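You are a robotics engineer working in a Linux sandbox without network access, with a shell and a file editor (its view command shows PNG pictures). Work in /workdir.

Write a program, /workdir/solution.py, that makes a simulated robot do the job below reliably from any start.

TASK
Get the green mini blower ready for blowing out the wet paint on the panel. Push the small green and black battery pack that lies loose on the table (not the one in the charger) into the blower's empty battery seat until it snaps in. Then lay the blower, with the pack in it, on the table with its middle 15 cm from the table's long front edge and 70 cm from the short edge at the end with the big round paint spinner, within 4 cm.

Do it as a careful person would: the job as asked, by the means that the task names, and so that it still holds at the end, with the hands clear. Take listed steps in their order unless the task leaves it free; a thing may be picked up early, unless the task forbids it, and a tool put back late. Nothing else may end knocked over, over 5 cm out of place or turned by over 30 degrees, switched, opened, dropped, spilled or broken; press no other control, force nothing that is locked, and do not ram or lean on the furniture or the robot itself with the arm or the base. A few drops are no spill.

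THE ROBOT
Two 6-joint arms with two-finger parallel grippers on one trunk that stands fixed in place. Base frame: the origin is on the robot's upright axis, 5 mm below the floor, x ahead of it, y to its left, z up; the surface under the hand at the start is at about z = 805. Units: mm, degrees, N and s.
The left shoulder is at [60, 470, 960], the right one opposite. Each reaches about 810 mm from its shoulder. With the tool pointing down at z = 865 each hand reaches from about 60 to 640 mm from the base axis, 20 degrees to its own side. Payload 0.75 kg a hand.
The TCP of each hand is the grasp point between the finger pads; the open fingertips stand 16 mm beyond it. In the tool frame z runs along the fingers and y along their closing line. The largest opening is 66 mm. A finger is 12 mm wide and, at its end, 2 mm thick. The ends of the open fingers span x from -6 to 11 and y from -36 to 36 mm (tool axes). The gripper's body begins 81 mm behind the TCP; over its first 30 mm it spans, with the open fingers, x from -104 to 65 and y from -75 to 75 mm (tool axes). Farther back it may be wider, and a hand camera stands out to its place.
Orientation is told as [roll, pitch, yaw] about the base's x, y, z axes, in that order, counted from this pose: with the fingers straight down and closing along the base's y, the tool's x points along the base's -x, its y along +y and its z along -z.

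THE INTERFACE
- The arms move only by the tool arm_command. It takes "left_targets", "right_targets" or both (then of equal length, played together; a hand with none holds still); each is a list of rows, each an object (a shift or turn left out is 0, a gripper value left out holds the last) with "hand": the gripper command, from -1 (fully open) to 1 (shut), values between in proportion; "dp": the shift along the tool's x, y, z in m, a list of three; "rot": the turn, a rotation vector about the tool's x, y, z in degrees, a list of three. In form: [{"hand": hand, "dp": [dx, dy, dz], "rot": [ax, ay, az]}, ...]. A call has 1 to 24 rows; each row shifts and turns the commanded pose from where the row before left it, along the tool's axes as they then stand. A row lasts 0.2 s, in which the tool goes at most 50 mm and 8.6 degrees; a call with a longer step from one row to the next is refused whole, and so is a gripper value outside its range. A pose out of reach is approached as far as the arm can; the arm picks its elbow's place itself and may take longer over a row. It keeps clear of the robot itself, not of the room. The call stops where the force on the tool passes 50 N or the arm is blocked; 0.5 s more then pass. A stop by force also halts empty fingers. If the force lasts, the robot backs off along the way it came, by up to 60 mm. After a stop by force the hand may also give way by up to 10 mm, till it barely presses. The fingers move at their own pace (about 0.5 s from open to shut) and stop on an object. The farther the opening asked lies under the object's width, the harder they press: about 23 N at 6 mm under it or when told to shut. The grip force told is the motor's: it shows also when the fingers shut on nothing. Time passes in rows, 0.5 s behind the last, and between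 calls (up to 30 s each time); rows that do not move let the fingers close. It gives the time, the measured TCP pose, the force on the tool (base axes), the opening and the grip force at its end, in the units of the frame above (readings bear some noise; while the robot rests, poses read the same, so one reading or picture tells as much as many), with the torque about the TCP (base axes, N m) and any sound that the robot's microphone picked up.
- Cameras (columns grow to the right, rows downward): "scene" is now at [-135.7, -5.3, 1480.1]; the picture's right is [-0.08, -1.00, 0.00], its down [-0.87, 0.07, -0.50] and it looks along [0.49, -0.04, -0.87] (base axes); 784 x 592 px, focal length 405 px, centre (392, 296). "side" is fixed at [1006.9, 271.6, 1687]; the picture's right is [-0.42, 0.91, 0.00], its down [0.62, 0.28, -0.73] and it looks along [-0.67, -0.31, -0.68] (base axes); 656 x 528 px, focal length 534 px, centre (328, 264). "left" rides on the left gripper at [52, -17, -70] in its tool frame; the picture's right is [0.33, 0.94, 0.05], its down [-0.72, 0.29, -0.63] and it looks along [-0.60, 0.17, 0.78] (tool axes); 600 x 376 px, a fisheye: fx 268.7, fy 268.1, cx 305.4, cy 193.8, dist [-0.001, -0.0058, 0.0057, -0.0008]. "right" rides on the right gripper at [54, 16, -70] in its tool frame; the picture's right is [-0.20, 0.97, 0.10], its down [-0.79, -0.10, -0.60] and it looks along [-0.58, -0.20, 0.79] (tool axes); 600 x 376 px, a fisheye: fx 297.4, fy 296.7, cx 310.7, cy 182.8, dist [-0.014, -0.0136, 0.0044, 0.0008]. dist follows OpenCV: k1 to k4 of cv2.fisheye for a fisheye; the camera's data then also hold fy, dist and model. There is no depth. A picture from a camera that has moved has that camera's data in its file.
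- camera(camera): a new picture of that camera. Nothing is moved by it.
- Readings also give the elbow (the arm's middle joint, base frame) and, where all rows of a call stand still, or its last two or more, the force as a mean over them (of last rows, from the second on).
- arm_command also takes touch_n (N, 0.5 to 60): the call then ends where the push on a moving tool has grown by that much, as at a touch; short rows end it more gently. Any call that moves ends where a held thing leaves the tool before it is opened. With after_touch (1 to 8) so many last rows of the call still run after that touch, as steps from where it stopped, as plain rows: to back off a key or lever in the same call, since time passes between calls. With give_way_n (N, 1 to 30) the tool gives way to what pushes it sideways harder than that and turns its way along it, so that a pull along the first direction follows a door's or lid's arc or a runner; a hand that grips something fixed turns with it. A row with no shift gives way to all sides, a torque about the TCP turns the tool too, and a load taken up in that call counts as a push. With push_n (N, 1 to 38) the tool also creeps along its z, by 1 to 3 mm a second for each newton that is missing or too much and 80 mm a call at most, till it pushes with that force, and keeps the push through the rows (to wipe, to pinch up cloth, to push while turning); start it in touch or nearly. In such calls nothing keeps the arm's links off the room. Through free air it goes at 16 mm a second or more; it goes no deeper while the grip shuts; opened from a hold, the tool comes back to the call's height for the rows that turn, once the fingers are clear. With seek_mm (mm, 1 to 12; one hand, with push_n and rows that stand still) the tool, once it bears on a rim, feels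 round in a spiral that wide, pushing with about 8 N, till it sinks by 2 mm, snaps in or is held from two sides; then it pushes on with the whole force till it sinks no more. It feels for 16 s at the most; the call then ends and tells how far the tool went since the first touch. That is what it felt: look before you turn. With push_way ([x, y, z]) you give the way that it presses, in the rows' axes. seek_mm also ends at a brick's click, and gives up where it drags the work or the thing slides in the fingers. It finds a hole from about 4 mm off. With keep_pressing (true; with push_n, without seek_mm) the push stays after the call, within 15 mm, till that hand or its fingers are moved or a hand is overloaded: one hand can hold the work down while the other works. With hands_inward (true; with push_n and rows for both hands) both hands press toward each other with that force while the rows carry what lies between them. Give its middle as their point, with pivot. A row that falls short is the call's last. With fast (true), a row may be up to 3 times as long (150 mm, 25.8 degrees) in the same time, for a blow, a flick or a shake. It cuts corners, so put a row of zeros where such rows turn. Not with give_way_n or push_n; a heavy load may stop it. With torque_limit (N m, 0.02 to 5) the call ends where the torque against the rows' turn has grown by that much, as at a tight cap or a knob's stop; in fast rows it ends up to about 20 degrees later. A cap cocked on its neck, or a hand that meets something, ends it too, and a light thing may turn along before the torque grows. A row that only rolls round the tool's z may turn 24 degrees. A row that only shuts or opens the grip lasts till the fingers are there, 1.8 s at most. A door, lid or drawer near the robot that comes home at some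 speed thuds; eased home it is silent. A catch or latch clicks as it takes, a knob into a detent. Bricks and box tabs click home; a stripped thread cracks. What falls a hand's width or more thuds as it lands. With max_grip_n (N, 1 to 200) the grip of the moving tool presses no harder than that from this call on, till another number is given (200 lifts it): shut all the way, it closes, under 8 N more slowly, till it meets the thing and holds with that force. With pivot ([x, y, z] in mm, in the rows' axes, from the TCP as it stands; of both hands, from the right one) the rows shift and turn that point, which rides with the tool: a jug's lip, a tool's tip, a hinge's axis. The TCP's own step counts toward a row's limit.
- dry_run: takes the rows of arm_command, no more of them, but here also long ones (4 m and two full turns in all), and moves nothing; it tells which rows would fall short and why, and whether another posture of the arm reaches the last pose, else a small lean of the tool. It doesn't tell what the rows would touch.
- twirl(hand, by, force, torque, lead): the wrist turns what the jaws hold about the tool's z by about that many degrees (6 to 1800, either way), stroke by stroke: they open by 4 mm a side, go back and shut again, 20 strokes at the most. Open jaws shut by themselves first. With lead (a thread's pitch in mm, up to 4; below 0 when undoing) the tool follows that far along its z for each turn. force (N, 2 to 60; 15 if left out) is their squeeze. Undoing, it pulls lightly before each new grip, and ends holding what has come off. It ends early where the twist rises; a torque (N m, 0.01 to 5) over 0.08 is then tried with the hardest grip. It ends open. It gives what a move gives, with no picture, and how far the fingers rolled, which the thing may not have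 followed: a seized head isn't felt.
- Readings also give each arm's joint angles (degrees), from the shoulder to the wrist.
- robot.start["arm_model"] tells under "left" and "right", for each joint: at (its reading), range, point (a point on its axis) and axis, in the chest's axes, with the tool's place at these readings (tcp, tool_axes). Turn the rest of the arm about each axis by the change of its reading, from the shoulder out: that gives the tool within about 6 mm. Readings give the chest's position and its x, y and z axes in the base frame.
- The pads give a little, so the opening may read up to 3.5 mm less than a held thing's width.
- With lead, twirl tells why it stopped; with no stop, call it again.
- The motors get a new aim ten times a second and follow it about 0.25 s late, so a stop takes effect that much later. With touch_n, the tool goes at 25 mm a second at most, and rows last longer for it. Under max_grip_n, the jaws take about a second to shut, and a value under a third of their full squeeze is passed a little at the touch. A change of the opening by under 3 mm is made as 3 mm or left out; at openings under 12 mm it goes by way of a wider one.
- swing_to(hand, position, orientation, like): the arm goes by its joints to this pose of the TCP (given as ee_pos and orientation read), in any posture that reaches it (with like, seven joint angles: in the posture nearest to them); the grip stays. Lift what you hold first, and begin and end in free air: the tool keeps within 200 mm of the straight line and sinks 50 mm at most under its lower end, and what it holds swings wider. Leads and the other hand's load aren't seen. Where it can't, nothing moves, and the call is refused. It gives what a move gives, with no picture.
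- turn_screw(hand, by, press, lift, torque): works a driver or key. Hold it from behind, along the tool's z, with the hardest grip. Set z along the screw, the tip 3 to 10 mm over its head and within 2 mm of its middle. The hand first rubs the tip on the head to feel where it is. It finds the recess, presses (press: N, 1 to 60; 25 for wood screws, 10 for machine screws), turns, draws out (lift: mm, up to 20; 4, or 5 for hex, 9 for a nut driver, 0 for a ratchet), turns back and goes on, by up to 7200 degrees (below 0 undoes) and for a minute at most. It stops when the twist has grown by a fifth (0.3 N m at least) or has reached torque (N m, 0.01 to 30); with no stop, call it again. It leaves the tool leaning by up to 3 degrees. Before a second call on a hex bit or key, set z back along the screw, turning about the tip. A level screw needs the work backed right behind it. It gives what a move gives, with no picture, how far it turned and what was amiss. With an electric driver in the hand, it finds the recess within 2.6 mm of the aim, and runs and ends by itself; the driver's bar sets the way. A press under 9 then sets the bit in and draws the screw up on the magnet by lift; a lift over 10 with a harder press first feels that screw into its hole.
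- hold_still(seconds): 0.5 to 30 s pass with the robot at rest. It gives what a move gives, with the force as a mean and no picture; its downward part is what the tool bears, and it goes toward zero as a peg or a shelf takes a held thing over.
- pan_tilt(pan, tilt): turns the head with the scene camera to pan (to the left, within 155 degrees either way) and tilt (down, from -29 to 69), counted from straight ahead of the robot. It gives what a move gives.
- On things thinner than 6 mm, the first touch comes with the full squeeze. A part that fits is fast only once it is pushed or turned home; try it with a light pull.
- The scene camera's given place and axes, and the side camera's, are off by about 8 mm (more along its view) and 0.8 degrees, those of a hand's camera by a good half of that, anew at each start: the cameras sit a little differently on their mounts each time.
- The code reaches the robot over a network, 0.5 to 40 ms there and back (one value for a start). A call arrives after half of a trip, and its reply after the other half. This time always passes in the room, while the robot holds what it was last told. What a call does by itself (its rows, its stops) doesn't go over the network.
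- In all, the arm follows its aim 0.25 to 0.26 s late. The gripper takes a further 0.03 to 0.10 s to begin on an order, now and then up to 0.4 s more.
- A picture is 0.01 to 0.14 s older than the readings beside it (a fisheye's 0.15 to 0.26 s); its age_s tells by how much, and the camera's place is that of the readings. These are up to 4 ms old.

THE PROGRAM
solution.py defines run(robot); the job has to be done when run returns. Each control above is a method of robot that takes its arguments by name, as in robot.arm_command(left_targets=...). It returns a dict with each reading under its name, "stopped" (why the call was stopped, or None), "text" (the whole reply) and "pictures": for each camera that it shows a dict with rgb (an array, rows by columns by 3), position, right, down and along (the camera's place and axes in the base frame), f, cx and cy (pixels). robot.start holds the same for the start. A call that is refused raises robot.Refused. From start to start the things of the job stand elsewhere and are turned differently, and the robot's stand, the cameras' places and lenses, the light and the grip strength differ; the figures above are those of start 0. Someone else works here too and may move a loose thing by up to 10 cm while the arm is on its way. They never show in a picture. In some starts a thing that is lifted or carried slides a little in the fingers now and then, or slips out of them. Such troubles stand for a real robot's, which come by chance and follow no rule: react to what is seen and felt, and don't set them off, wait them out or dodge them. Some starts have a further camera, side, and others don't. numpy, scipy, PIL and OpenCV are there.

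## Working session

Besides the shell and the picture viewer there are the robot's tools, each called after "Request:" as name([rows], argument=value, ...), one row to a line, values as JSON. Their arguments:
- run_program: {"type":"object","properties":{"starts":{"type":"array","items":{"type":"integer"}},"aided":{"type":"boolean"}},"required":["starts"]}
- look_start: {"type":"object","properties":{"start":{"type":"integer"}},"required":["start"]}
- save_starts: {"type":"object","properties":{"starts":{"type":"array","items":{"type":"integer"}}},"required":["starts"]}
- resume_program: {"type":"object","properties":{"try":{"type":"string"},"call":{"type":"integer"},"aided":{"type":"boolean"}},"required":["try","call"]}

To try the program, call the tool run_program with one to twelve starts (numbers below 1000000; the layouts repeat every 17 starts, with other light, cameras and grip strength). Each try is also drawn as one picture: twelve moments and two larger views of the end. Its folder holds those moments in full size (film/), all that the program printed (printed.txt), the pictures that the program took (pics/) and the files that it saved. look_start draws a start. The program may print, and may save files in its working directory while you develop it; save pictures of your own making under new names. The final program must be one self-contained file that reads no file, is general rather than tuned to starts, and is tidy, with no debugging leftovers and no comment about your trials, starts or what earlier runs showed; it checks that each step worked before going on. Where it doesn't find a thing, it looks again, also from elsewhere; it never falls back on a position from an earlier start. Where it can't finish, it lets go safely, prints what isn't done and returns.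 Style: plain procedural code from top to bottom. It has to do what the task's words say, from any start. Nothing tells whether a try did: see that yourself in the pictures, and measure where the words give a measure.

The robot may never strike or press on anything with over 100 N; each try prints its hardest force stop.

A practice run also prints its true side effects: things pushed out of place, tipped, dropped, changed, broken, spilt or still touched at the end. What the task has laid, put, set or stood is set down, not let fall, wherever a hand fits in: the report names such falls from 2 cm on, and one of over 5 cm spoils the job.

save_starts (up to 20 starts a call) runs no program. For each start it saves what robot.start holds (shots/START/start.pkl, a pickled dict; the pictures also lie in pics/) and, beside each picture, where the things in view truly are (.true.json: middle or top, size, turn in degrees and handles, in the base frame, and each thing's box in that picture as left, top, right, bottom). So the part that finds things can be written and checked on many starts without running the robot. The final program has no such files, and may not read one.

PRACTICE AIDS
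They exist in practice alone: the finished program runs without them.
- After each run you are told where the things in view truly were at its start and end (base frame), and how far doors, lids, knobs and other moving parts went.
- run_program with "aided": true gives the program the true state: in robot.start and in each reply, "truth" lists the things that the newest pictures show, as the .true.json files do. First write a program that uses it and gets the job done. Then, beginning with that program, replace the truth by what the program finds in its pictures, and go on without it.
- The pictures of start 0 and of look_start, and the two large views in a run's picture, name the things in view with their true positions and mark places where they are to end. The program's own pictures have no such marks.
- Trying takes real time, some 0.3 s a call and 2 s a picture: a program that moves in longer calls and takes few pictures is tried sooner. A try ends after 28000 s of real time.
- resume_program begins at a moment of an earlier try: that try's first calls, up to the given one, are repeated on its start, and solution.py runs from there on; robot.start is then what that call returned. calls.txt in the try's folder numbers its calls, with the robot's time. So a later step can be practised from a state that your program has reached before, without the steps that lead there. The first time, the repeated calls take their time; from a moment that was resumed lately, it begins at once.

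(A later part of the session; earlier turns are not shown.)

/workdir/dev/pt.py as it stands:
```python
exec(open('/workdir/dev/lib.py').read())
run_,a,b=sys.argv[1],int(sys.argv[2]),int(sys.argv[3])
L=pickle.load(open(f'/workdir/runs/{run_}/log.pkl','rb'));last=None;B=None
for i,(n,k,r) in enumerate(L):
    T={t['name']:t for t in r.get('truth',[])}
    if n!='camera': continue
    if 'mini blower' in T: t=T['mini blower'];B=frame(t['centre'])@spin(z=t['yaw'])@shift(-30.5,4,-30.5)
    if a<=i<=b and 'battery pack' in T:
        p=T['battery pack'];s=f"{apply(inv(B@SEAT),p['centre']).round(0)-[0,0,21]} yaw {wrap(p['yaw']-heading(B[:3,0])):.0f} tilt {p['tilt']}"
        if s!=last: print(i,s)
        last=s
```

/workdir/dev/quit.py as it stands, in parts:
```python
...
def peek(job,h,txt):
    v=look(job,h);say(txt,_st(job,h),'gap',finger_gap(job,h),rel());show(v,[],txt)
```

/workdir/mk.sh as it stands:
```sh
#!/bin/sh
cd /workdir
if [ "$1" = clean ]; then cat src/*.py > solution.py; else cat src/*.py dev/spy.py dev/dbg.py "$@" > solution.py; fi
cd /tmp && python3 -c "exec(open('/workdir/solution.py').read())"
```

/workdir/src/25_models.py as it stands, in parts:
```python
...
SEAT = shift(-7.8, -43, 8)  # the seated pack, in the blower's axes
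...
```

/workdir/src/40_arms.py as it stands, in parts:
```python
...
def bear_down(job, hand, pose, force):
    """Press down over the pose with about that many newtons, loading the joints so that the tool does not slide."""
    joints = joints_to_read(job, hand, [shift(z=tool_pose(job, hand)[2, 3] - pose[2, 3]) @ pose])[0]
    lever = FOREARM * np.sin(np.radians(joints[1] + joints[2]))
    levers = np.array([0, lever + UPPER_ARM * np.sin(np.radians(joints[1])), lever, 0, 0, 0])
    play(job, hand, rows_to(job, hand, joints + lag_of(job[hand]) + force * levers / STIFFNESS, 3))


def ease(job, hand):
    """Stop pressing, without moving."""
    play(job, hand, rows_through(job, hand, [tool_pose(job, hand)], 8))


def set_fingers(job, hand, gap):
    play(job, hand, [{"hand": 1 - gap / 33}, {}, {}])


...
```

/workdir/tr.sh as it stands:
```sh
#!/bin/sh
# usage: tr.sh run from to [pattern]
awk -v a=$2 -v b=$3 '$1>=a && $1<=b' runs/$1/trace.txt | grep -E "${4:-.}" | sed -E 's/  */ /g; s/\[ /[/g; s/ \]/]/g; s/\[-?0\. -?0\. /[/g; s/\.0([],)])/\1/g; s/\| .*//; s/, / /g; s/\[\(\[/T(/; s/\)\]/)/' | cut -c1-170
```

View /workdir/runs/016_start21/film.png

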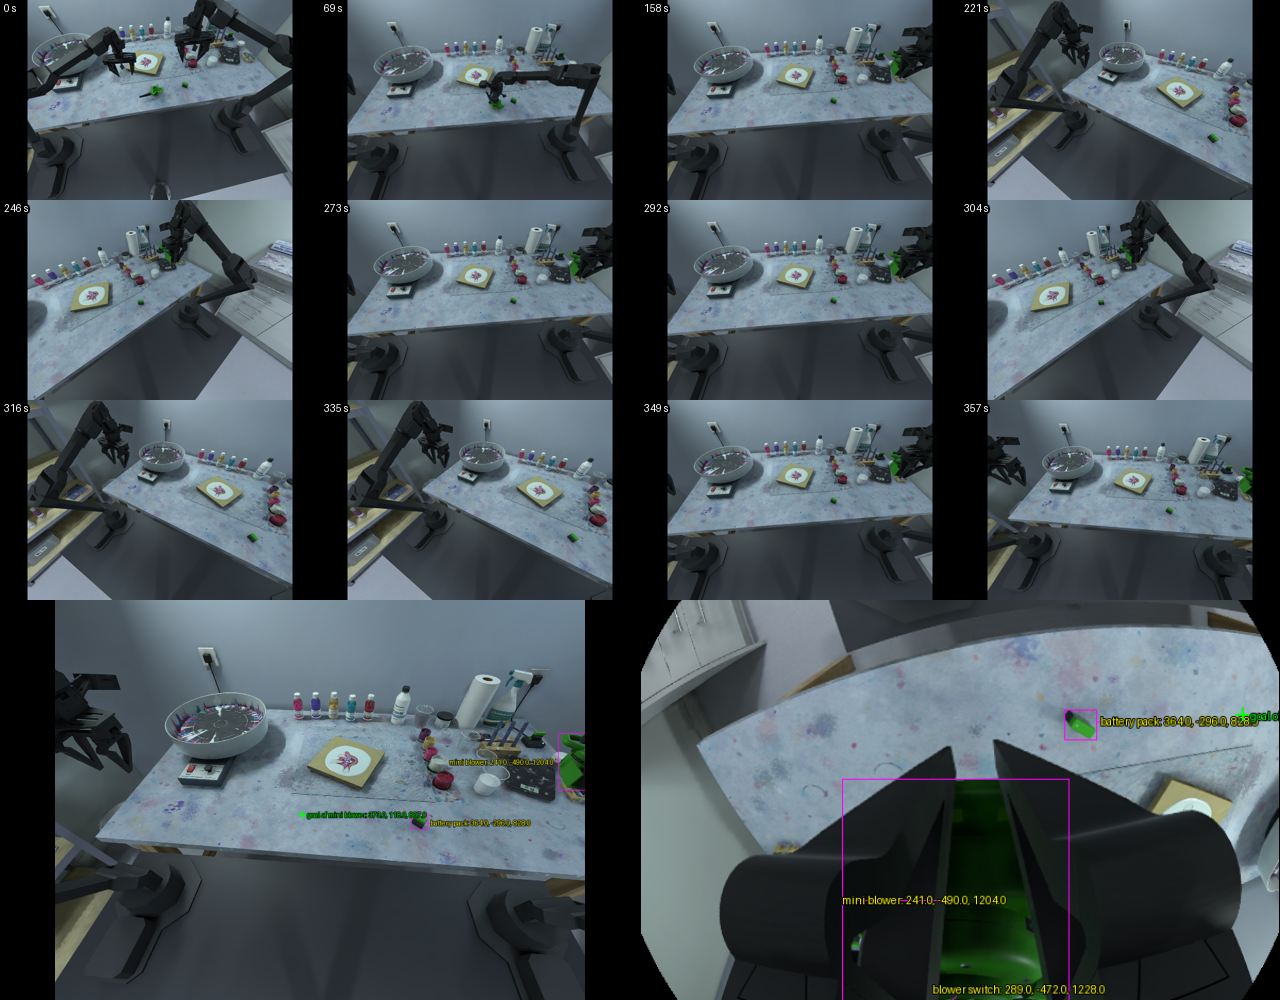

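```bash
cd /workdir && for s in 14 25 17 18 19 21 22 23 24 26 28 30; do echo == $s; ./tr.sh 016_start$s 0 1000 '^[0-9]+ seat' | head -14; done; cat dev/pics.py; ls runs/016_start21
```

```text
== 14
22 seat 0.90 score 0.009 None TRUE mid [313. -74. -8.] tilt 0
71 seat 0.90 score 0.009 None TRUE mid [-29. -81. -8.] tilt 0
79 seat 1.00 score 0.013 [-0. 1.1 13.6] [23.4 -0.1 0.] top [-0.1 -15.5 10.2] TRUE mid [-29. -81. -8.] tilt 0
135 seat 1.00 score 0.147 [-0.2 -2. 4.9] [1.4 0.7 -0.2] top [0.3 -3. 4.9] TRUE mid [0. -1. -0.] tilt 1
167 seat 1.00 score 0.140 [0.1 -2.6 6.3] [2.1 0.7 -0.1] top [0.6 -4.1 6.3] TRUE mid [-0.] tilt 0
193 seat 0.96 score 0.148 [-0.3 -0.9 1.2] [0.3 0.3 -0.2] top [-0.1 -1.1 1.2] TRUE mid [-0.] tilt 0
206 seat 0.95 score 0.149 [0.6 -1.5 3.2] [1.2 0.1 -0.2] top [0.7 -2.4 3.2] TRUE mid [-0.] tilt 0
218 seat 0.94 score 0.140 [-0.9 -0.8 1.1] [0.6 1. -0.3] top [-0.2 -1.3 1.1] TRUE mid [-0.] tilt 0
259 seat 0.97 score 0.141 [-1. -1.3 2.7] [0.2 0.3 -0.3] top [-0.8 -1.5 2.7] TRUE mid [-1. 1. -0.] tilt 0
== 25
22 seat 0.47 score -0.000 None TRUE mid [-132. -198. -8.] tilt 0
44 seat 1.00 score 0.003 None TRUE mid [-134. -263. -8.] tilt 0
75 seat 0.73 score -0.000 None TRUE mid [-164. -199. -8.] tilt 0
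123 seat 0.78 score -0.000 None TRUE mid [-20. -75. -8.] tilt 0
131 seat 0.53 score 0.001 None TRUE mid [-20. -75. -8.] tilt 0
154 seat 1.00 score 0.009 None TRUE mid [-20. -75. -8.] tilt 0
162 seat 0.83 score 0.007 None TRUE mid [-20. -75. -8.] tilt 0
191 seat 0.50 score -0.000 None TRUE mid [6. -47. -8.] tilt 0
200 seat 0.51 score -0.000 None TRUE mid [6. -47. -8.] tilt 0
221 seat 0.76 score -0.000 None TRUE mid [5. -47. -8.] tilt 0
229 seat 0.74 score -0.000 None TRUE mid [5. -47. -8.] tilt 0
264 seat 0.92 score 0.008 None TRUE mid [3. -38. -8.] tilt 0
272 seat 1.00 score 0.010 None TRUE mid [3. -38. -8.] tilt 0
327 seat 0.95 score 0.123 [-0.1 -1.9 3.5] [1.2 1.1 0.5] top [0.7 -2.7 3.5] TRUE mid [0. -1. -0.] tilt 1
== 17
22 seat 0.39 score -0.000 None TRUE mid [-105. 110. -8.] tilt 0
67 seat 1.00 score 0.008 None TRUE mid [-1. -85. -8.] tilt 0
75 seat 1.00 score 0.008 None TRUE mid [-1. -85. -8.] tilt 0
140 seat 1.00 score 0.139 [-0.1 -1.9 7.2] [2.1 0.4 -0.3] top [0.2 -3.4 7.2] TRUE mid [0.] tilt 0
173 seat 1.00 score 0.135 [0.9 -3.1 10.6] [2.4 0.3 -0.5] top [1.1 -4.8 10.6] TRUE mid [0.] tilt 0
199 seat 1.00 score 0.140 [-0.3 -2. 7.3] [1.7 0.7 -0.4] top [0.2 -3.3 7.3] TRUE mid [-0. 1. 0.] tilt 0
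232 seat 1.00 score 0.130 [-0.3 -1.6 6.7] [1.9 0.4 -0.4] top [-0. -3. 6.7] TRUE mid [-0. 1. 0.] tilt 0
265 seat 1.00 score 0.134 [-0.1 -2. 7.8] [1.9 0.5 -0.5] top [0.2 -3.4 7.7] TRUE mid [-1. 1. 0.] tilt 0
300 seat 1.00 score 0.126 [-0.6 -0.8 4.6] [1.6 0.5 -0.4] top [-0.2 -2. 4.6] TRUE mid [0.] tilt 0
332 seat 1.00 score 0.138 [-0.1 -1.9 7.4] [2. 0.3 -0.5] top [0.1 -3.4 7.4] TRUE mid [0.] tilt 0
367 seat 1.00 score 0.130 [-0.5 -0.7 3.8] [1.3 0.6 -0.4] top [-0. -1.6 3.8] TRUE mid [0.] tilt 0
412 seat 1.00 score 0.148 [-0.4 -2.7 7.6] [1. 0.1 -0.1] top [-0.3 -3.4 7.5] TRUE mid [-0. 1. 0.] tilt 0
445 seat 1.00 score 0.146 [0.1 -3.8 12.3] [2.9 -0.4 -0.2] top [-0.1 -5.9 12.3] TRUE mid [-0. 1. 0.] tilt 0
465 seat 0.98 score 0.164 [-0.3 -0.4 1.8] [0.6 0.2 -0.1] top [-0.1 -0.9 1.8] TRUE mid [0.] tilt 0
== 18
22 seat 1.00 score 0.012 [-0.1 1.4 -1.8] [18.9 -0.2 -0.] top [-0.3 -12.1 -4.1] TRUE mid [188. -163. -8.] tilt 0
61 seat 1.00 score 0.012 [0.2 0.5 6.9] [23.9 0.5 0.1] top [0.6 -16.4 3.3] TRUE mid [180. -119. -8.] tilt 0
83 seat 1.00 score 0.002 None TRUE mid [180. -119. -8.] tilt 0
126 seat 0.62 score -0.000 None TRUE mid [39. -72. -8.] tilt 0
134 seat 0.80 score 0.000 None TRUE mid [39. -72. -8.] tilt 0
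154 seat 0.77 score 0.006 None TRUE mid [39. -72. -8.] tilt 0
162 seat 0.79 score 0.009 None TRUE mid [39. -72. -8.] tilt 0
223 seat 0.93 score 0.124 [-0.5 -2. 5.8] [1.3 -0.6 -0.4] top [-0.9 -2.9 5.8] TRUE mid [1. -0. 2.] tilt 1
255 seat 0.91 score 0.115 [-1.3 -3.2 8.9] [2. -1.4 -0.6] top [-2.3 -4.6 8.9] TRUE mid [1. -0. 0.] tilt 0
281 seat 1.00 score 0.168 [-0.3 -1.5 2.5] [-1.5 -0.9 -0.5] top [-1. -0.4 2.5] TRUE mid [0.] tilt 2
320 seat 1.00 score 0.161 [-0.8 -1.9 3.3] [-2.3 -0.8 -0.7] top [-1.4 -0.2 3.2] TRUE mid [-1. 0. 0.] tilt 2
362 seat 0.92 score 0.141 [-0.7 -2.2 4.8] [-0.9 -0.7 -0.3] top [-1.2 -1.6 4.8] TRUE mid [-0. 1. 0.] tilt 2
395 seat 0.90 score 0.131 [-0.8 -1.9 4.5] [1.4 -0.5 -0.1] top [-1.2 -2.9 4.4] TRUE mid [-1. -1. -0.] tilt 0
426 seat 0.92 score 0.133 [0.2 -1.3 2.7] [0.9 -1.1 -0.2] top [-0.7 -2. 2.7] TRUE mid [-0.] tilt 0
== 19
21 seat 1.00 score 0.009 None TRUE mid [215. 288. -8.] tilt 0
72 seat 1.00 score 0.006 None TRUE mid [-86. -188. -8.] tilt 0
80 seat 1.00 score -0.000 None TRUE mid [-86. -188. -8.] tilt 0
142 seat 0.44 score 0.075 [0.3 -3.1 5.6] [-6.7 -0.4 0.2] top [-0. 1.8 5.3] TRUE mid [2. -19. -14.] tilt 104
183 seat 0.52 score 0.040 [0.2 0.1 1.2] [10.2 -0.2 0.1] top [0.1 -7.3 0.5] TRUE mid [2. -26. -16.] tilt 101
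204 seat 0.90 score 0.050 [0.4 0.3 -0.] [9.5 0.2 0.2] top [0.6 -6.6 -0.6] TRUE mid [2. -26. -16.] tilt 101
249 seat 0.73 score 0.050 [0.3 0.4 0.] [11.3 -0.1 0.1] top [0.3 -7.7 -0.8] TRUE mid [2. -26. -16.] tilt 101
270 seat 1.00 score 0.054 [-0.3 0.5 -1.2] [10.3 -0.8 0.1] top [-0.9 -7. -1.9] TRUE mid [2. -26. -16.] tilt 101
322 seat 1.00 score 0.061 [-0.4 0.6 -1.1] [9.6 -0.5 -0.2] top [-0.8 -6.4 -1.7] TRUE mid [2. -27. -16.] tilt 101
343 seat 0.57 score 0.038 [0.2 0.1 0.8] [11. -0.1 0.] top [0.1 -7.9 -0.] TRUE mid [2. -27. -16.] tilt 101
392 seat 1.00 score 0.045 [0.1 0.1 0.4] [11.3 0.1 -0.1] top [0.2 -8.1 -0.4] TRUE mid [1. -26. -16.] tilt 101
423 seat 0.75 score 0.052 [0.1 0.1 0.] [10.9 0.6 -0.3] top [0.5 -7.8 -0.7] TRUE mid [1. -26. -16.] tilt 101
472 seat 0.79 score 0.066 [-0.2 -0.2 -0.7] [13. 0. -0.] top [-0.2 -9.5 -1.8] TRUE mid [0. -28. -16.] tilt 101
493 seat 0.80 score 0.055 [-0.3 0.3 -2.] [12.2 -0.3 -0.2] top [-0.5 -8.5 -2.9] TRUE mid [0. -28. -16.] tilt 101
== 21
21 seat 0.54 score -0.000 None TRUE mid [-215. 62. -8.] tilt 0
64 seat 1.00 score 0.018 [-0. 0.6 14.6] [23.2 -0.1 -0.1] top [-0.1 -15.9 11.2] TRUE mid [3. -101. -8.] tilt 0
== 22
22 seat 1.00 score 0.008 None TRUE mid [120. 178. -8.] tilt 0
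71 seat 1.00 score 0.003 None TRUE mid [-53. -81. -8.] tilt 0
80 seat 1.00 score 0.005 None TRUE mid [-53. -81. -8.] tilt 0
144 seat 1.00 score 0.140 [-0.4 -0.8 0.5] [-0.3 1.2 -0.7] top [0.5 -0.6 0.5] TRUE mid [-0. -1. -0.] tilt 0
183 seat 0.94 score 0.026 [-0.6 -0.3 1.8] [0.1 -0.3 -1.1] top [-0.8 -0.4 1.8] TRUE mid [-1. 0. -0.] tilt 0
== 23
22 seat 1.00 score 0.003 None TRUE mid [-203. 167. -8.] tilt 0
71 seat 1.00 score 0.011 [-0.5 0.7 14.6] [23.3 -1.1 -0.2] top [-1.3 -15.9 11.2] TRUE mid [10. -88. -8.] tilt 0
== 24
22 seat 0.26 score -0.000 None TRUE mid [-229. -3. -8.] tilt 0
70 seat 1.00 score 0.011 [0.5 0.8 14.1] [24.5 1.2 0.3] top [1.4 -16.5 10.3] TRUE mid [-53. -82. -8.] tilt 0
114 seat 1.00 score 0.009 None TRUE mid [-56. -81. -8.] tilt 0
123 seat 1.00 score 0.013 [0.7 1.6 12.2] [24.4 1.7 0.4] top [2. -15.7 8.5] TRUE mid [-56. -81. -8.] tilt 0
183 seat 0.95 score 0.127 [-0. -1.6 6.2] [1.7 0.9 -0.3] top [0.6 -2.9 6.2] TRUE mid [-1. 1. 0.] tilt 1
216 seat 0.96 score 0.123 [-0.1 -1.9 6.6] [1.4 1. 0.1] top [0.7 -3. 6.6] TRUE mid [-1. 1. 0.] tilt 0
250 seat 1.00 score 0.126 [-0. -1.5 5.4] [1.4 0.4 -0.1] top [0.3 -2.5 5.4] TRUE mid [0.] tilt 0
283 seat 1.00 score 0.130 [-0.1 -1.9 6.5] [1.6 0.9 -0.1] top [0.5 -3. 6.5] TRUE mid [0.] tilt 0
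319 seat 0.96 score 0.131 [-0.1 -1.3 5.3] [1.6 0.8 0.] top [0.5 -2.5 5.3] TRUE mid [1. 1. 0.] tilt 0
354 seat 1.00 score 0.123 [0.1 -1.7 5.9] [1.6 0.5 -0.] top [0.5 -2.8 5.8] TRUE mid [-0. 1. 0.] tilt 0
388 seat 1.00 score 0.127 [0.1 -1.4 5.2] [1.2 0.1 -0.1] top [0.2 -2.3 5.2] TRUE mid [-0. 1. 0.] tilt 0
421 seat 1.00 score 0.128 [-0.1 -1.2 4.5] [1.4 -0.5 -0.3] top [-0.4 -2.2 4.5] TRUE mid [-0. 1. 0.] tilt 0
455 seat 1.00 score 0.131 [-0.1 -1.9 6.6] [1.7 0. -0.2] top [-0. -3.2 6.6] TRUE mid [-0. 1. 0.] tilt 0
489 seat 1.00 score 0.131 [-0.3 -1.9 6.8] [1.8 0.9 0.2] top [0.4 -3.2 6.8] TRUE mid [-0. 1. 0.] tilt 0
== 26
22 seat 0.87 score -0.000 None TRUE mid [-249. 71. -8.] tilt 0
59 seat 1.00 score -0.000 None TRUE mid [-186. -74. -8.] tilt 0
100 seat 1.00 score 0.011 [0.4 0.8 6.] [24. 0.9 0.2] top [1. -16.1 2.4] TRUE mid [-5. -74. -8.] tilt 0
== 28
22 seat 0.55 score -0.000 None TRUE mid [-124. 106. -8.] tilt 0
68 seat 1.00 score 0.010 None TRUE mid [5. -80. -8.] tilt 0
76 seat 1.00 score 0.006 None TRUE mid [5. -80. -8.] tilt 0
139 seat 1.00 score 0.142 [-0. -2.6 4.9] [0.9 -0.8 -0.2] top [-0.6 -3.2 4.9] TRUE mid [-1. -0. 0.] tilt 1
171 seat 1.00 score 0.123 [-0.1 -1.6 1.9] [1. -0.2 0.2] top [-0.3 -2.3 1.9] TRUE mid [-1. -0. 0.] tilt 0
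214 seat 0.97 score 0.110 [-0.3 -1.9 3.8] [1.1 -1.3 0.] top [-1.2 -2.7 3.8] TRUE mid [-1. -1. 0.] tilt 0
246 seat 1.00 score 0.111 [-0.1 -1.7 2.7] [0.8 -0.8 0.1] top [-0.7 -2.2 2.6] TRUE mid [-0. -1. 0.] tilt 0
== 30
22 seat 0.90 score -0.000 None TRUE mid [-107. 87. -8.] tilt 0
62 seat 0.62 score 0.003 None TRUE mid [-20. -79. -8.] tilt 0
70 seat 1.00 score 0.010 None TRUE mid [-20. -79. -8.] tilt 0
106 seat 0.36 score -0.000 None TRUE mid [1. -38. -8.] tilt 0
117 seat 0.65 score -0.000 None TRUE mid [1. -38. -8.] tilt 0
166 seat 1.00 score 0.010 None TRUE mid [-13. -120. -8.] tilt 0
174 seat 0.61 score -0.000 None TRUE mid [-13. -120. -8.] tilt 0
197 seat 1.00 score 0.009 None TRUE mid [-16. -107. -8.] tilt 0
205 seat 1.00 score 0.011 [0.2 0.7 14.3] [24.3 0.4 0.] top [0.4 -16.5 10.6] TRUE mid [-16. -107. -8.] tilt 0
261 seat 0.92 score 0.105 [0.3 -2.2 2.3] [1.7 -1.7 0.7] top [-0.9 -3.4 2.2] TRUE mid [-1. -2. -0.] tilt 1
294 seat 0.95 score 0.133 [0.9 -1.8 1.] [1.4 -1.8 0.7] top [-0.5 -2.9 1.] TRUE mid [-0. -1. -0.] tilt 1
346 seat 0.97 score 0.028 [-0. -0.4 0.3] [3.7 -0.1 0.2] top [-0.1 -3.1 0.2] TRUE mid [-0. -2. -0.] tilt 1
exec(open('/workdir/dev/lib.py').read())
ims=[];L=None
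for a in sys.argv[1:]:
    if '_' in a: L=pickle.load(open(f'/workdir/runs/{a}/log.pkl','rb'));continue
    i=int(a)
    while L[i][0]!='camera': i-=1
    v=prepare(list(L[i][2]['pictures'].values())[0]);im=cv2.resize(bgr(v),(600,376));cv2.putText(im,str(i),(3,15),0,.5,(0,255,255));ims.append(im)
sheet(ims,3 if len(ims)!=4 and len(ims)>2 else 2,'/workdir/m1.png')
calls.txt
film
film.png
log.pkl
pics
printed.txt
sheet0.jpg
sheet1.jpg
sheet2.jpg
sheet3.jpg
sheet4.jpg
sheet5.jpg
sheet6.jpg
sheet7.jpg
solution.py
trace.txt
```

```bash
cd /workdir && ./tr.sh 016_start19 80 183 | grep -v -E 'track|homed' | head -60; python3 dev/pt.py 016_start19 100 142
```

```text
80 search blower hand 0.88 [323.1 -5.8 799.1] [0.3 -1. 27.] T(350 2 837] 26 0) 
80 seat 1.00 score -0.000 None TRUE mid [-86. -188. -8.] tilt 0
80 put_pack_in
80 TAKE pack right width 41 lean 0 roll -0 cost 2.8 [335.7 -259.9 801.3] [-105.] -> [351.8 -84.6 798.4] [26.8]
91 gap 40.9 32.6
93 hold 0.92 slid [-0.1 1.4 -1.] [-0.6 -0.5 -0.1] T(339 -252 849] -108 1)
95 hold 0.85 slid [-0.2 1.7 -1.6] [-0.6 -0.4 0.1] T(344 -193 841] -60 1)
97 hold 0.77 slid [-0.2 1.8 -1.9] [-0.7 -0.2 0.] T(348 -130 839] -11 2)
99 hold 0.75 slid [-0. 1.3 -0.4] [-0.6 -0.4 -0.1] T(351 -82 839] 25 2)
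101 hold 0.95 slid [0.1 0.9 0.6] [-0.4 0.1 0.3] T(348 -87 861] 25 2)
103 hold 0.82 slid [-1.3 2.3 -3.3] [-1. 3.1 1.2] T(334 -58 865] 25 2)
103 pack-seat [-1.3 -8.7 34.2] [-0.7 -1.7 -2.9]
105 hold 0.88 slid [0.8 2.1 -2.5] [-0.4 2.7 1.2] T(332 -50 860] 28 4)
105 pack-seat [-1.2 -0.2 28.5] [-0.8 0.4 0.4]
107 hold 0.87 slid [0.7 1.9 -1.9] [-0.2 2. 0.9] T(334 -49 858] 28 3)
107 pack-seat [0.5 -0.7 25.1] [1. 0.8 0.7]
109 sink False tips-seat [1.7 -1.7 46.2] z 872.5 F [12.6 17.9 -1.6] short 0.3
112 sink False tips-seat [0.5 -0.2 42.1] z 868.4 F [-6.8 -13.7 1.5] short 1.2
119 sink True tips-seat [3.5 1.7 37.] z 863.3 F [0.9 -0.4 13.5] short 15.3
120 bear 10 tips-seat [1.4 0.6 36.5] z 862.8 F [-4 -6.8 9.2]
121 bear 14 tips-seat [1.4 0.5 36.4] z 862.7 F [-4.9 -11.2 11.7]
122 bear 18 tips-seat [1.3 0.6 36.4] z 862.7 F [1 -0.7 17.4]
123 bear 22 tips-seat [1.3 0.5 36.2] z 862.5 F [6.5 8.3 22.6]
124 bear 26 tips-seat [1.1 0.4 36.] z 862.3 F [5.1 8.2 22.6]
125 bear 30 tips-seat [0.5 0.3 35.2] z 861.5 F [5.3 6.3 24.6]
126 bear 34 tips-seat [-2.3 -1.5 28.] z 854.2 F [-1.2 -3.8 20.7]
127 bear 38 tips-seat [-1.9 -1.3 27.7] z 853.9 F [8.4 13.1 38.1]
128 let_go
135 == step; snapped False
140 search blower head 0.81 [331.3 -3.7 799.] [19.6] T(354 2 837] 19 0) 
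140 table [194.4 867.1 799.] [0.6] goal [351.8 168.7 799.]
140 miss 166.15875973833425
142 search blower hand 0.74 [323.3 -3.6 799.1] [-0.4 0.3 20.4] T(354 2 837] 19 0) 
142 seat 0.44 score 0.075 [0.3 -3.1 5.6] [-6.7 -0.4 0.2] top [-0. 1.8 5.3] TRUE mid [2. -19. -14.] tilt 104
142 press_on_top
160 sink False tips-seat [0.7 1.8 36.5] z 863.9 F [-0.3 0 4.5] short 1.4
161 bear 10 tips-seat [-3. -0.5 27.3] z 854.7 F [1 1.8 4.6]
162 bear 14 tips-seat [-4.7 -1.8 16.7] z 844.1 F [1.2 3.2 6.5]
163 bear 18 tips-seat [-1.8 -0.3 16.8] z 844.2 F [3.3 7.4 20.4]
164 bear 22 tips-seat [-1.6 -0.1 16.8] z 844.2 F [1.4 4.4 22.7]
165 bear 26 tips-seat [-1.5 -0.1 16.8] z 844.2 F [6.8 11.4 27.8]
166 bear 30 tips-seat [-1.5 -0.1 16.8] z 844.2 F [6.4 10.9 32.3]
167 bear 34 tips-seat [-1.5 -0.1 16.8] z 844.2 F [8.7 14.1 34.7]
168 bear 38 tips-seat [-1.5 -0.1 16.9] z 844.3 F [-1 -1.1 32.3]
169 bear 42 tips-seat [-1.5 -0.2 16.9] z 844.3 F [9 18.5 38.8]
176 == step; snapped False
181 search blower head 0.84 [332.7 -0.6 799.6] [19.4] T(356 5 837] 19 0) 
181 table [194.5 864.1 799.6] [0.6] goal [351.8 165.7 799.6]
181 miss 160.29000170501828
183 search blower hand 0.78 [324.3 -0.6 799.8] [-0.5 0.8 20.4] T(356 5 837] 19 0) 
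183 seat 0.52 score 0.040 [0.2 0.1 1.2] [10.2 -0.2 0.1] top [0.1 -7.3 0.5] TRUE mid [2. -26. -16.] tilt 101
183 straighten
183 TAKE blower right width 41 lean -10 roll -0 cost 0.2 [325.8 0.8 800.1] [20.4] -> [325.8 0.8 800.1] [20.4]
101 [ -3. -40.  25.] yaw -1 tilt 2
103 [-2. -8. 29.] yaw -1 tilt 2
105 [-1.  0. 25.] yaw 2 tilt 4
107 [ 2. -0. 23.] yaw 2 tilt 3
142 [  2. -19. -15.] yaw 1 tilt 104
```

```bash
cd /workdir && cat src/30_vision.py src/20_shapes.py; cat dev/lib.py
```

```text
# ---------------------------------------------------------------- finding shapes in pictures

def prepare(picture):
    """A view: the picture with the table's colour made white, and the camera's pose."""
    rgb = picture["rgb"].astype(np.float32)
    bright = rgb.mean(2)
    rgb /= np.median(rgb[bright >= np.percentile(bright, 65)], axis=0) + 1e-3
    axes = Rotation.from_matrix(np.transpose([picture["right"], picture["down"], picture["along"]])).as_matrix()
    return dict(picture, rgb=rgb, bright=rgb.mean(2), green=rgb @ np.float32([-0.75, 1, -0.25]),
                free=np.ones_like(bright), pose=frame(picture["position"], axes))


def greens(view):
    return (view["green"] > 0.07) & (view["green"] > 0.45 * view["bright"])


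def rim(points, eye, spacing):
    """Evenly spaced points round a convex part as the eye sees it, and the way outward at each."""
    way = unit(points.mean(0) - eye)
    across = unit(np.cross(way, [0.6, 0.8, 0.01]))
    rays = (points - eye) @ np.transpose([across, np.cross(way, across), way])
    flat = rays[:, :2] / np.maximum(rays[:, 2:], 5)
    ring = cv2.convexHull(np.float32(flat * 1000), returnPoints=False).ravel()
    ring = np.append(ring, ring[0])
    run = np.append(0, np.cumsum(norm(np.diff(flat[ring], axis=0), axis=1)))
    part, side = np.modf(np.interp(np.arange(0, run[-1], spacing), run, np.arange(len(run))))
    first, last = points[ring[side.astype(int)]], points[np.roll(ring, -1)[side.astype(int)]]
    spots = first + (last - first) * part[:, None]
    return spots, unit(np.cross(last - first, spots - eye))


def silhouette(view, shape, pose):
    """A picture of the shape's shades, with the higher parts over the lower ones."""
    seen = inv(view["pose"]) @ pose
    image = np.zeros(view["free"].shape, np.uint8)
    for shade, points, _ in shape:
        pixels = project(view, apply(seen, rim(points, inv(seen)[:3, 3], 2 / view["f"])[0]))
        cv2.fillPoly(image, [np.int32(pixels.clip(-9999, 9999).round())], shade)
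    return image


def hide(view, shape, pose):
    """Leave out what the shape covers."""
    view["free"] = view["free"] * (cv2.dilate(silhouette(view, shape, pose), np.ones((7, 7))) == 0)


def outline(shape, eye, pixel, beside=()):
    """The shape's visible edges: points, steps of a pixel to their stronger side, and which are green."""
    points, steps = map(np.vstack, zip(*[rim(corners, eye, 3 * pixel) for _, corners, _ in shape]))
    steps *= norm(points - eye, axis=1, keepdims=True) * pixel
    probes = np.vstack([points + steps * k for k in (-2.5, -0.1, 0.1, 2.5)])
    deep, inner, outer, far = shades = shades_seen([*shape, *beside], eye, probes).reshape(4, -1)
    clear = (deep == inner) & (outer == far) & (inner != outer) & (shades.max(0) < MIXED)
    green = (inner == GREEN) | (outer == GREEN)
    steps *= np.where(inner == np.where(green, GREEN, LIGHT), 1, -1)[:, None]
    return points[clear], steps[clear], green[clear]


def edges(view, pixels, normals, green, span):
    """Along each normal: the pixel where green or brightness falls off, whether it does, whether it could be seen."""
    offsets = np.arange(-span - 3, span + 3.1, 0.5)
    lines = pixels[:, None] + normals[:, None] * offsets[:, None]
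    beside = (normals[:, ::-1] * [1, -1])[:, None]
    values = sum(np.where(green[:, None], sample(view["green"], lines + beside * k),
                          sample(view["bright"], lines + beside * k)) for k in (-1, 0, 1)) / 3
    free = sample(view["free"], lines) > 0.99
    fall = cv2.filter2D(values, -1, np.float32([[1, 2, 2, 0, -2, -2, -1]]) / 5)
    high, low = values[:, 1:-11], values[:, 11:-1]
    before, here, after = fall[:, 5:-7], fall[:, 6:-6], fall[:, 7:-5]
    is_edge = ((here > before) & (here >= after) & (high - low > 0.06) & free[:, 1:-11] & free[:, 11:-1]
               & (low < high * np.where(green, 0.45, 0.7)[:, None]))
    merit = is_edge * (high - low) / (abs(high) + 0.1) * np.sqrt(abs(here)) / (1 + 2 * (offsets[6:-6] / span) ** 2)
    best = np.arange(len(pixels)), merit.argmax(1)
    offset = offsets[6:-6][best[1]] + (before - after)[best] / np.minimum((before + after - 2 * here)[best], -1e-6) / 4
    visible = free[:, len(offsets) // 2]
    return pixels + normals * offset[:, None], is_edge[best] & visible, visible


def fit(view, shape, pose, doubt, spans=(14, 9, 6, 4, 2.5, 2), pivot=(0, 0, 30), beside=()):
    """Fit the shape's outline to the picture; doubt tells how far the pose may be off, in mm and degrees.

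    Beside lists parts of other things, where they are. Gives the pose and the share of the outline that fits."""
    start = inv(view["pose"]) @ pose @ frame(pivot)
    prior = np.diag(np.array(doubt, float) ** -2)
    change = np.zeros(6)

    def seen(by):
        return start @ nudge(by) @ inv(frame(pivot))

    def misses(by):
        return ((project(view, apply(seen(by), points)) - targets) * normals).sum(1)

    for span in spans:
        around = placed(beside, inv(view["pose"] @ seen(change)))
        points, steps, green = outline(shape, inv(seen(change))[:3, 3], 1 / view["f"], around)
        if len(points) < 5:
            return pose, 0.0
        pixels = project(view, apply(seen(change), points))
        normals = unit(project(view, apply(seen(change), points + steps)) - pixels)
        targets, found, visible = edges(view, pixels, normals, green, span)
        slopes = np.array([misses(change + step) - misses(change) for step in np.eye(6) / 100]) * 100
        for width in (span, span / 2, span / 4, span / 4):
            miss = misses(change)
            weighted = slopes * found / (1 + (miss / width) ** 2) ** 2 / (span / 2) ** 2
            change -= np.linalg.solve(weighted @ slopes.T + prior, weighted @ miss + prior @ change)
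    share = (found & (abs(misses(change)) < 1.5)).sum() / max(visible.sum(), 0.4 * len(points))
    return view["pose"] @ seen(change), share


def green_spots(view, height):
    """The places of the green patches at about that height, each with its area in square mm, largest first."""
    mask = cv2.morphologyEx(np.uint8(greens(view) * view["free"]), cv2.MORPH_CLOSE, np.ones((3, 3)))
    _, _, stats, centres = cv2.connectedComponentsWithStats(mask)
    places = on_level(view["pose"], sight_lines(view, centres[1:]), height)
    areas = stats[1:, cv2.CC_STAT_AREA] * (norm(places - view["pose"][:3, 3], axis=1) / view["f"]) ** 2
    return [(places[k], areas[k]) for k in np.argsort(-areas)]


def slide(view, shape, pose, reach):
    """Shift the pose over the table to where the shape's green and black cover the picture's best.

    Gives the pose and how well they agree, from 0 to 1."""
    drawn = silhouette(view, shape, pose)
    middle = apply(pose, np.vstack([points for _, points, _ in shape]).mean(0))
    margin = int(reach * view["f"] / norm(middle - view["pose"][:3, 3])) + 1
    left, top, width, height = cv2.boundingRect(drawn)
    if width == 0:
        return pose, 0.0
    wanted = np.float32(np.dstack([drawn == GREEN, drawn == DARK])[top:top + height, left:left + width])
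    window = np.s_[top:top + height + 2 * margin, left:left + width + 2 * margin]
    green, dark, free = [np.pad(np.float32(layer), margin)[window]
                         for layer in (greens(view), view["bright"] < 0.42, view["free"])]
    shown = np.dstack([green, dark * (1 - green)]) * free[..., None]
    common = cv2.matchTemplate(shown, wanted, cv2.TM_CCORR)
    expected = cv2.matchTemplate(free, wanted.sum(2), cv2.TM_CCORR)
    stray = shown[..., 0].sum() - cv2.matchTemplate(shown[..., 0], wanted[..., 0], cv2.TM_CCORR)
    _, match, _, corner = cv2.minMaxLoc(common / np.maximum(expected + stray, 0.5 * wanted.sum() + 1))
    pixel = project(view, apply(inv(view["pose"]), middle)) + corner - margin
    return frame(on_level(view["pose"], sight_lines(view, pixel), middle[2]) - middle) @ pose, match


# ---------------------------------------------------------------- shapes

def box(xs, ys, zs):
    return np.array(list(product(xs, ys, zs)), float)


def soft_box(xs, ys, zs, radius):
    rounding = unit(box((0, 1), (0, 1), (0, 1))[1:]) * radius
    return np.vstack([corner + side * (rounding - radius)
                      for corner, side in zip(box(xs, ys, zs), box(*[(-1, 1)] * 3))])


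def lathe(x, y, profile, count=32):
    """Points of an upright round body; the profile lists (radius, height)."""
    angles = np.arange(count) * 2 * np.pi / count
    return np.array([(x + r * np.cos(a), y + r * np.sin(a), z) for r, z in profile for a in angles])


def pipe(*sections):
    """Points of a round body along x; a section is (x, y, z, radius)."""
    return np.vstack([lathe(y, z, [(r, x)], 20)[:, [2, 0, 1]] for x, y, z, r in sections])


def balls(radius, *centres):
    rings = np.radians([-75, -45, -15, 15, 45, 75])
    ball = lathe(0, 0, list(zip(radius * np.cos(rings), radius * np.sin(rings))), 12)
    return np.vstack([ball + centre for centre in centres])


def solid(parts):
    """A shape made of convex parts, each as (shade, corners, face planes)."""
    return [(shade, points, np.unique(ConvexHull(points).equations.round(5), axis=0)) for shade, points in parts]


def placed(shape, pose):
    return [(shade, apply(pose, points), planes @ inv(pose)) for shade, points, planes in shape]


def clearance(shape, points):
    """About how near the nearest of the points comes to the shape."""
    return min((points.reshape(-1, 3) @ planes[:, :3].T + planes[:, 3]).max(1).min() for _, _, planes in shape)


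def shades_seen(shape, eye, targets):
    """The shade of the first part that each ray from the eye through a target meets."""
    ways = unit(targets - eye)
    depth, shades = np.full(len(ways), np.inf), np.full(len(ways), LIGHT)
    for shade, points, planes in shape:
        middle = points.mean(0)
        near = np.flatnonzero(norm(np.cross(ways, middle - eye), axis=1) <= norm(points - middle, axis=1).max())
        slope = ways[near] @ planes[:, :3].T
        reach = -(planes[:, :3] @ eye + planes[:, 3]) / np.where(slope == 0, 1e-12, slope)
        enter = np.where(slope < 0, reach, 0).max(1)
        met = (enter < np.where(slope >= 0, reach, np.inf).min(1)) & (enter < depth[near])
        depth[near[met]], shades[near[met]] = enter[met], shade
    return shades


import glob,pickle,json,time,sys
for f in sorted(glob.glob('/workdir/src/*.py')): exec(compile(open(f).read(),f,'exec'))
np.set_printoptions(suppress=True,linewidth=200,precision=2)
def rtool(r,h): return frame(r[h+'_ee_pos'],Rotation.from_euler('xyz',r[h+'_orientation'],degrees=True).as_matrix()@np.diag([-1.,1,-1]))
def bgr(v): return np.ascontiguousarray((255*(v['rgb'][...,::-1].clip(0,1.5)/1.5)**.7).astype(np.uint8))
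def draw(v,items,sc=2,half=None,txt=''):
    U=[]
    for shape,pose in items:
        T=inv(v['pose'])@pose;U.append(project(v,apply(T,outline(shape,inv(T)[:3,3],1/v['f'])[0])))
    im=bgr(v);im[v['free']<1]=im[v['free']<1]//2+np.uint8([60,0,60])
    if half is None: c=np.array(im.shape[1::-1])//2;hx,hy=c
    else: c=((U[0].min(0)+U[0].max(0))/2).astype(int);hx,hy=(half,half) if np.isscalar(half) else half
    M=np.array([[sc,0,-(c[0]-hx)*sc],[0,sc,-(c[1]-hy)*sc]],float)
    im=cv2.warpAffine(im,M,(int(2*hx*sc),int(2*hy*sc)),flags=cv2.INTER_CUBIC)
    for uv,col in zip(U,[(255,255,0),(0,0,255),(255,0,255)]):
        for p in uv: cv2.circle(im,tuple(((M@[*p,1])*16).astype(int)),16,col,-1,cv2.LINE_AA,4)
    cv2.putText(im,txt,(3,15),0,.5,(0,255,255))
    return im
def sheet(ims,n,out='m1.png'):
    ims=list(ims)
    while len(ims)%n: ims.append(ims[0]*0)
    cv2.imwrite(out,np.vstack([np.hstack(ims[i:i+n]) for i in range(0,len(ims),n)]))
def truth(i):
    T={}
    for f in glob.glob(f'/workdir/shots/{i}/pics/*.true.json'):
        for t in json.load(open(f))['things']: T[t['name']]=t
    return T
def true_poses(T):
    b=T['mini blower'];p=T['battery pack'];t=T['pouring table front'];z=t['top'][2]
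    return (shift(*b['centre'][:2],z)@spin(z=b['yaw'])@shift(-30.5,4),shift(*p['centre'][:2],z)@spin(z=p['yaw']),shift(*t['top'])@spin(z=t['yaw']+90)@shift(-125.5,920.8))
```

```bash
cd /workdir && cat dev/state.py dev/quit.py dev/x4.py dev/spy.py; sed -n 120,132p runs/016_start19/calls.txt | cut -c1-200; for s in 14 25 17 18 22 24 28 30; do echo == $s; ./tr.sh 016_start$s 0 1000 'put_pack|sink|bear|HEARD|let_go' | awk '/put_pack/{on=1} on{print} /HEARD.*snap/{exit}' | tail -8; done
```

```text
"""state.py RUN CALL : replay the run's own program against its log up to CALL; write dev/st.py with the job state."""
import sys,pickle,base64,os,numpy as np
def replay(run_,n):
    L=pickle.load(open(f'/workdir/runs/{run_}/log.pkl','rb'))
    src=open(f'/workdir/runs/{run_}/solution.py').read().split('import pickle\n')[0]
    G={};exec(src,G);J={}
    class Stop(BaseException): pass
    class Fake:
        start=L[0][2];i=0
        class Refused(Exception): pass
        def __getattr__(s,name):
            def f(**k):
                if s.i==n: raise Stop
                s.i+=1;assert L[s.i][0]==name,(s.i,name,L[s.i][0]);return L[s.i][2]
            return f
    c=G['call'];G['call']=lambda job,*a,**k:(J.update(job=job),c(job,*a,**k))[1];G['print']=lambda *a:None
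    try: G['run'](Fake())
    except Stop: pass
    job=J['job'];aim={h:G['read_pose'](L[0][2],h) for h in G['HANDS']}
    for name,k,r in L[:n+1]:
        for h in aim:
            for row in k.get(h+'_targets',[]): aim[h]=aim[h]@G['frame'](np.array(row.get('dp',[0,0,0]))*1000,G['turn'](row.get('rot',[0,0,0])))
            if h+'_targets' in k and r['stopped']: aim[h]=G['read_pose'](r,h)
    for h in aim: job[h]['aim']=G['joints_for'](h,aim[h])
    return job,L
if __name__=='__main__':
    job,L=replay(sys.argv[1],int(sys.argv[2]))
    job={k:v for k,v in job.items() if k not in('robot','reply','head views')}
    open('/workdir/dev/st.py','w').write(f"""
import base64
STATE=pickle.loads(base64.b64decode({base64.b64encode(pickle.dumps(job))!r}))
_rec=recover
def recover(job):
    if STATE:
        job.update(STATE);STATE.clear();T=job['table'];job['head views']=None;J['job']=job
        globals()['table_corner']=lambda *a:T
        if 'FIRST' in globals():
            FIRST(job)
    _rec(job)
""")
class Quit(BaseException): pass
_run2=run
def run(robot):
    try: _run2(robot)
    except Quit: pass
def peek(job,h,txt):
    v=look(job,h);say(txt,_st(job,h),'gap',finger_gap(job,h),rel());show(v,[],txt)
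def FIRST(job):
    job['pressed']=False
    for k in range(3):
        inspect_blower(job)
        if norm(top_offset(job))<4.5 and job['snapped']: break
        mend_seating(job);_rec(job)
    raise Quit
import pickle
np.set_printoptions(suppress=True,linewidth=200,precision=1)
class Spy:
    def __init__(s,r): s.r=r;s.start=r.start;s.Refused=r.Refused;s.log=[('start',{},r.start)]
    def __getattr__(s,n):
        def f(**k):
            r=getattr(s.r,n)(**k);s.log.append((n,k,r));return r
        return f
IM=[]
def bgr(v): return np.ascontiguousarray((255*(v['rgb'][...,::-1].clip(0,1.5)/1.5)**.7).astype(np.uint8))
def show(v,items,txt=''):
    im=bgr(v)
    for (shape,pose),col in zip(items,[(255,255,0),(0,0,255),(255,0,255)]):
        T=inv(v['pose'])@pose
        for p in project(v,apply(T,outline(shape,inv(T)[:3,3],1/v['f'])[0])): cv2.circle(im,tuple((p.clip(-999,9999)*16).astype(int)),10,col,-1,cv2.LINE_AA,4)
    cv2.putText(im,f'{len(IM)} '+txt,(3,15),0,.5,(0,255,255));IM.append(cv2.resize(im,(600,376)))
def dump(robot):
    pickle.dump(robot.log,open('log.pkl','wb'))
    for k in range(0,len(IM),9):
        a=IM[k:k+9];a+=[a[0]*0]*(-len(a)%3)
        cv2.imwrite(f'sheet{k//9}.jpg',np.vstack([np.hstack(a[i:i+3]) for i in range(0,len(a),3)]))
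def fmt(T): return f'{T[:3,3]} {turn_of(T)}'
120 173.6 s arm_command
121 174.5 s arm_command
122 175.4 s arm_command
123 176.4 s arm_command
124 177.3 s arm_command
125 178.2 s arm_command
126 179.2 s arm_command
127 180.5 s arm_command
128 181.5 s hold_still
129 183.2 s arm_command
130 184.6 s arm_command
131 186.9 s arm_command
132 188.4 s arm_command
== 14
107 sink False tips-seat [0.9 0.8 44.9] z 858.8 F [2.8 2.1 7.7] short 1.9
115 sink True tips-seat [2.9 0.9 36.6] z 850.5 F [-1.4 -1.1 15.4] short 12.8
116 bear 10 tips-seat [-0.7 0.6 35.9] z 849.8 F [-6.9 -6.3 10.1]
117 bear 14 tips-seat [-0.7 0.6 35.8] z 849.7 F [-1.2 -2.8 15.3]
118 bear 18 tips-seat [-0.7 0.6 35.8] z 849.7 F [-0.3 -0.9 17.3]
119 bear 22 tips-seat [-0.7 0.6 35.6] z 849.5 F [3.5 2.1 21.1]
120 bear 26 tips-seat [-0.9 0.7 35.2] z 849.1 F [5.5 1.5 21.9]
121 HEARD snap
== 25
251 sink True tips-seat [1.5 -36.9 32.3] z 851.5 F [-1.5 -1.1 13.8] short 55.8
251 let_go
272 put_pack_in
300 sink False tips-seat [0. -2. 47.] z 866.4 F [0.2 -0.2 4.6] short -0.7
303 sink False tips-seat [-0. -0.6 43.2] z 862.6 F [-2.6 -4.1 6.9] short 0.5
311 sink False tips-seat [2.7 1.9 30.7] z 850.1 F [3.5 2.4 13.3] short 7.2
312 bear 10 tips-seat [1.2 0.5 29.3] z 848.7 F [-0.6 -0.5 10.3]
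313 HEARD snap
== 17
119 bear 14 tips-seat [0.4 -0.9 35.5] z 863.9 F [2.5 0.8 12.9]
120 bear 18 tips-seat [0.4 -1. 35.5] z 863.9 F [-0.7 -2.6 16]
121 bear 22 tips-seat [0. -1.1 35.1] z 863.5 F [-1.6 -3 15.9]
122 bear 26 tips-seat [-0.3 -1.4 34.7] z 863.1 F [9.4 7.5 22.8]
123 bear 30 tips-seat [-0.4 -1.4 34.6] z 863.0 F [0.8 0.3 22.9]
124 bear 34 tips-seat [-0.4 -1.5 34.2] z 862.6 F [2.1 -0.1 25.6]
125 bear 38 tips-seat [-0.4 -1.6 34.2] z 862.6 F [8.6 6.3 31.1]
126 HEARD snap
== 18
194 sink False tips-seat [-0.1 -0.4 42.3] z 872.7 F [-4.2 -3.3 4.8] short 1.5
202 sink True tips-seat [1.6 1.2 34.1] z 864.5 F [3.8 3.1 13.4] short 12.5
203 bear 10 tips-seat [1.4 1. 34.] z 864.4 F [-3.5 -3.4 9.5]
204 bear 14 tips-seat [0.7 0.4 33.9] z 864.3 F [1.7 1.6 13.5]
205 bear 18 tips-seat [0.7 0. 33.2] z 863.6 F [-6.9 -4.6 14.9]
206 bear 22 tips-seat [0.7 -0.1 33.] z 863.4 F [-10.7 -7.2 15.8]
207 bear 26 tips-seat [0.6 -0.3 32.4] z 862.8 F [3.7 3.7 23.8]
208 HEARD snap
== 22
121 bear 10 tips-seat [2.8 0.4 35.7] z 861.0 F [0 -1.1 9.2]
122 bear 14 tips-seat [2. 0.6 35.5] z 860.8 F [1.1 -0.8 10.8]
123 bear 18 tips-seat [2. 0.6 35.5] z 860.8 F [1.4 0.5 16.5]
124 bear 22 tips-seat [2. 0.6 35.5] z 860.8 F [5.6 6.9 18.2]
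125 bear 26 tips-seat [1.8 0.6 35.2] z 860.5 F [0.1 -0.5 18.6]
126 bear 30 tips-seat [1.7 0.7 35.1] z 860.4 F [4.3 4.2 22.1]
127 bear 34 tips-seat [1.6 0.6 34.9] z 860.2 F [7.2 10.3 26.1]
128 HEARD snap
== 24
153 sink False tips-seat [0.9 -2.1 47.8] z 878.9 F [3.3 3.3 4.6] short -0.7
155 sink False tips-seat [1.2 -1.1 45.] z 876.1 F [0.5 -2.2 6.9] short 1.5
163 sink True tips-seat [3.7 -0.9 36.1] z 867.2 F [3.6 2.2 18.6] short 11.8
164 bear 10 tips-seat [3.4 -1. 36.1] z 867.2 F [5.8 4.4 11.3]
165 bear 14 tips-seat [2. -1.2 36.2] z 867.3 F [7 6.8 16.2]
166 bear 18 tips-seat [2. -1.2 36.1] z 867.2 F [1.6 1.9 16.3]
167 bear 22 tips-seat [2. -1.3 36.1] z 867.2 F [8.3 5.9 20.6]
168 HEARD snap
== 28
113 sink False tips-seat [0.3 -1.2 44.6] z 873.4 F [-2.7 -6 5] short 1.0
118 sink True tips-seat [1.9 0.6 42.4] z 871.3 F [1.4 2.6 13.9] short 18.1
119 bear 10 tips-seat [-0.8 -1.3 37.5] z 866.3 F [1.3 2.1 6.7]
120 bear 14 tips-seat [-1.1 -1.3 35.7] z 864.5 F [7.8 10.9 16.5]
121 bear 18 tips-seat [-1. -1.3 35.3] z 864.1 F [6.3 8.2 20]
122 bear 22 tips-seat [-1. -1.3 34.8] z 863.6 F [7 8.3 23.8]
123 bear 26 tips-seat [-1.2 -1.1 34.4] z 863.2 F [6.4 8.9 23.9]
124 HEARD snap
== 30
234 sink False tips-seat [-1.2 -0.4 42.6] z 872.2 F [9.9 14.7 -1.8] short 0.3
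241 sink True tips-seat [-0.4 0.3 36.8] z 866.4 F [2.1 1.2 21.9] short 13.7
242 bear 10 tips-seat [-0.5 0.3 36.7] z 866.3 F [-2.2 -4.8 12.8]
243 bear 14 tips-seat [-0.6 0.3 36.7] z 866.3 F [-4.9 -9.1 14]
244 bear 18 tips-seat [-0.6 0.3 36.7] z 866.3 F [-3.6 -8.7 16.7]
245 bear 22 tips-seat [-0.6 0.3 36.6] z 866.2 F [3.2 3.9 21.6]
246 bear 26 tips-seat [-0.6 0.2 36.6] z 866.2 F [-0.8 -2.5 21.7]
247 HEARD snap
```

```bash
cd /workdir && python3 dev/state.py 016_start19 124 && cat > dev/x4.py <<'EOF'
def FIRST(job):
    h='right';pose=job['blower']@SEAT@inv(job['held']['pose'])
    peek(job,h,'at 26')
    for f in (30,34,38):
        bear_down(job,h,pose,f);peek(job,h,'at %d'%f)
    ease(job,h);peek(job,h,'eased')
    set_fingers(job,h,58);peek(job,h,'open')
    raise Quit
EOF
./mk.sh dev/st.py dev/quit.py dev/x4.py
```

```text
(no output)
```

Request:
resume_program(try="016_start19", call=124, aided=true)

```text
start 19: the program ran to its end; ended at 185 s after 13 calls; force stops 0; side effects: the hand isn't clear of blower/battery; picture: runs/017_start19/film.png
truly, at the start (base frame, mm): mini blower middle [282.0, 44.0, 837.0], turned -134.0 degrees; pouring table front top [325.0, -62.0, 807.0], turned -89.0 degrees; blower impeller middle [306.0, 63.0, 862.0], turned to -0.0 degrees (shut 0.0, open 360.0); blower switch middle [332.0, 32.0, 861.0], turned to 8.0 degrees (shut 8.0, open -8.0); battery pack middle [338.0, -256.0, 828.0], turned -107.0 degrees; crimson paint pot middle [563.0, -389.0, 831.0], turned -29.0 degrees; crimson paint lid middle [563.0, -389.0, 812.0], turned -29.0 degrees
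truly, at the end (base frame, mm): mini blower middle [349.0, 2.0, 837.0], turned 25.0 degrees; pouring table front top [325.0, -62.0, 807.0], turned -89.0 degrees; battery pack middle [332.0, -47.0, 845.0], turned 24.0 degrees; blower impeller middle [320.0, -8.0, 862.0], turned to -0.0 degrees (shut 0.0, open 360.0); blower switch middle [307.0, 30.0, 861.0], turned to 8.0 degrees (shut 8.0, open -8.0); crimson paint pot middle [563.0, -389.0, 831.0], turned -29.0 degrees; crimson paint lid middle [563.0, -389.0, 812.0], turned -29.0 degrees; wet painted panel middle [761.0, 58.0, 824.0], turned -76.0 degrees
truly, parts that move: blower impeller turns from 0 (shut) to 360 (open) degrees: -0 at the start, -0 to -0 on the way, -0 at the end; blower switch turns from 8 (shut) to -8 (open) degrees: 8 at the start, 8 to 8 on the way, 8 at the end
```

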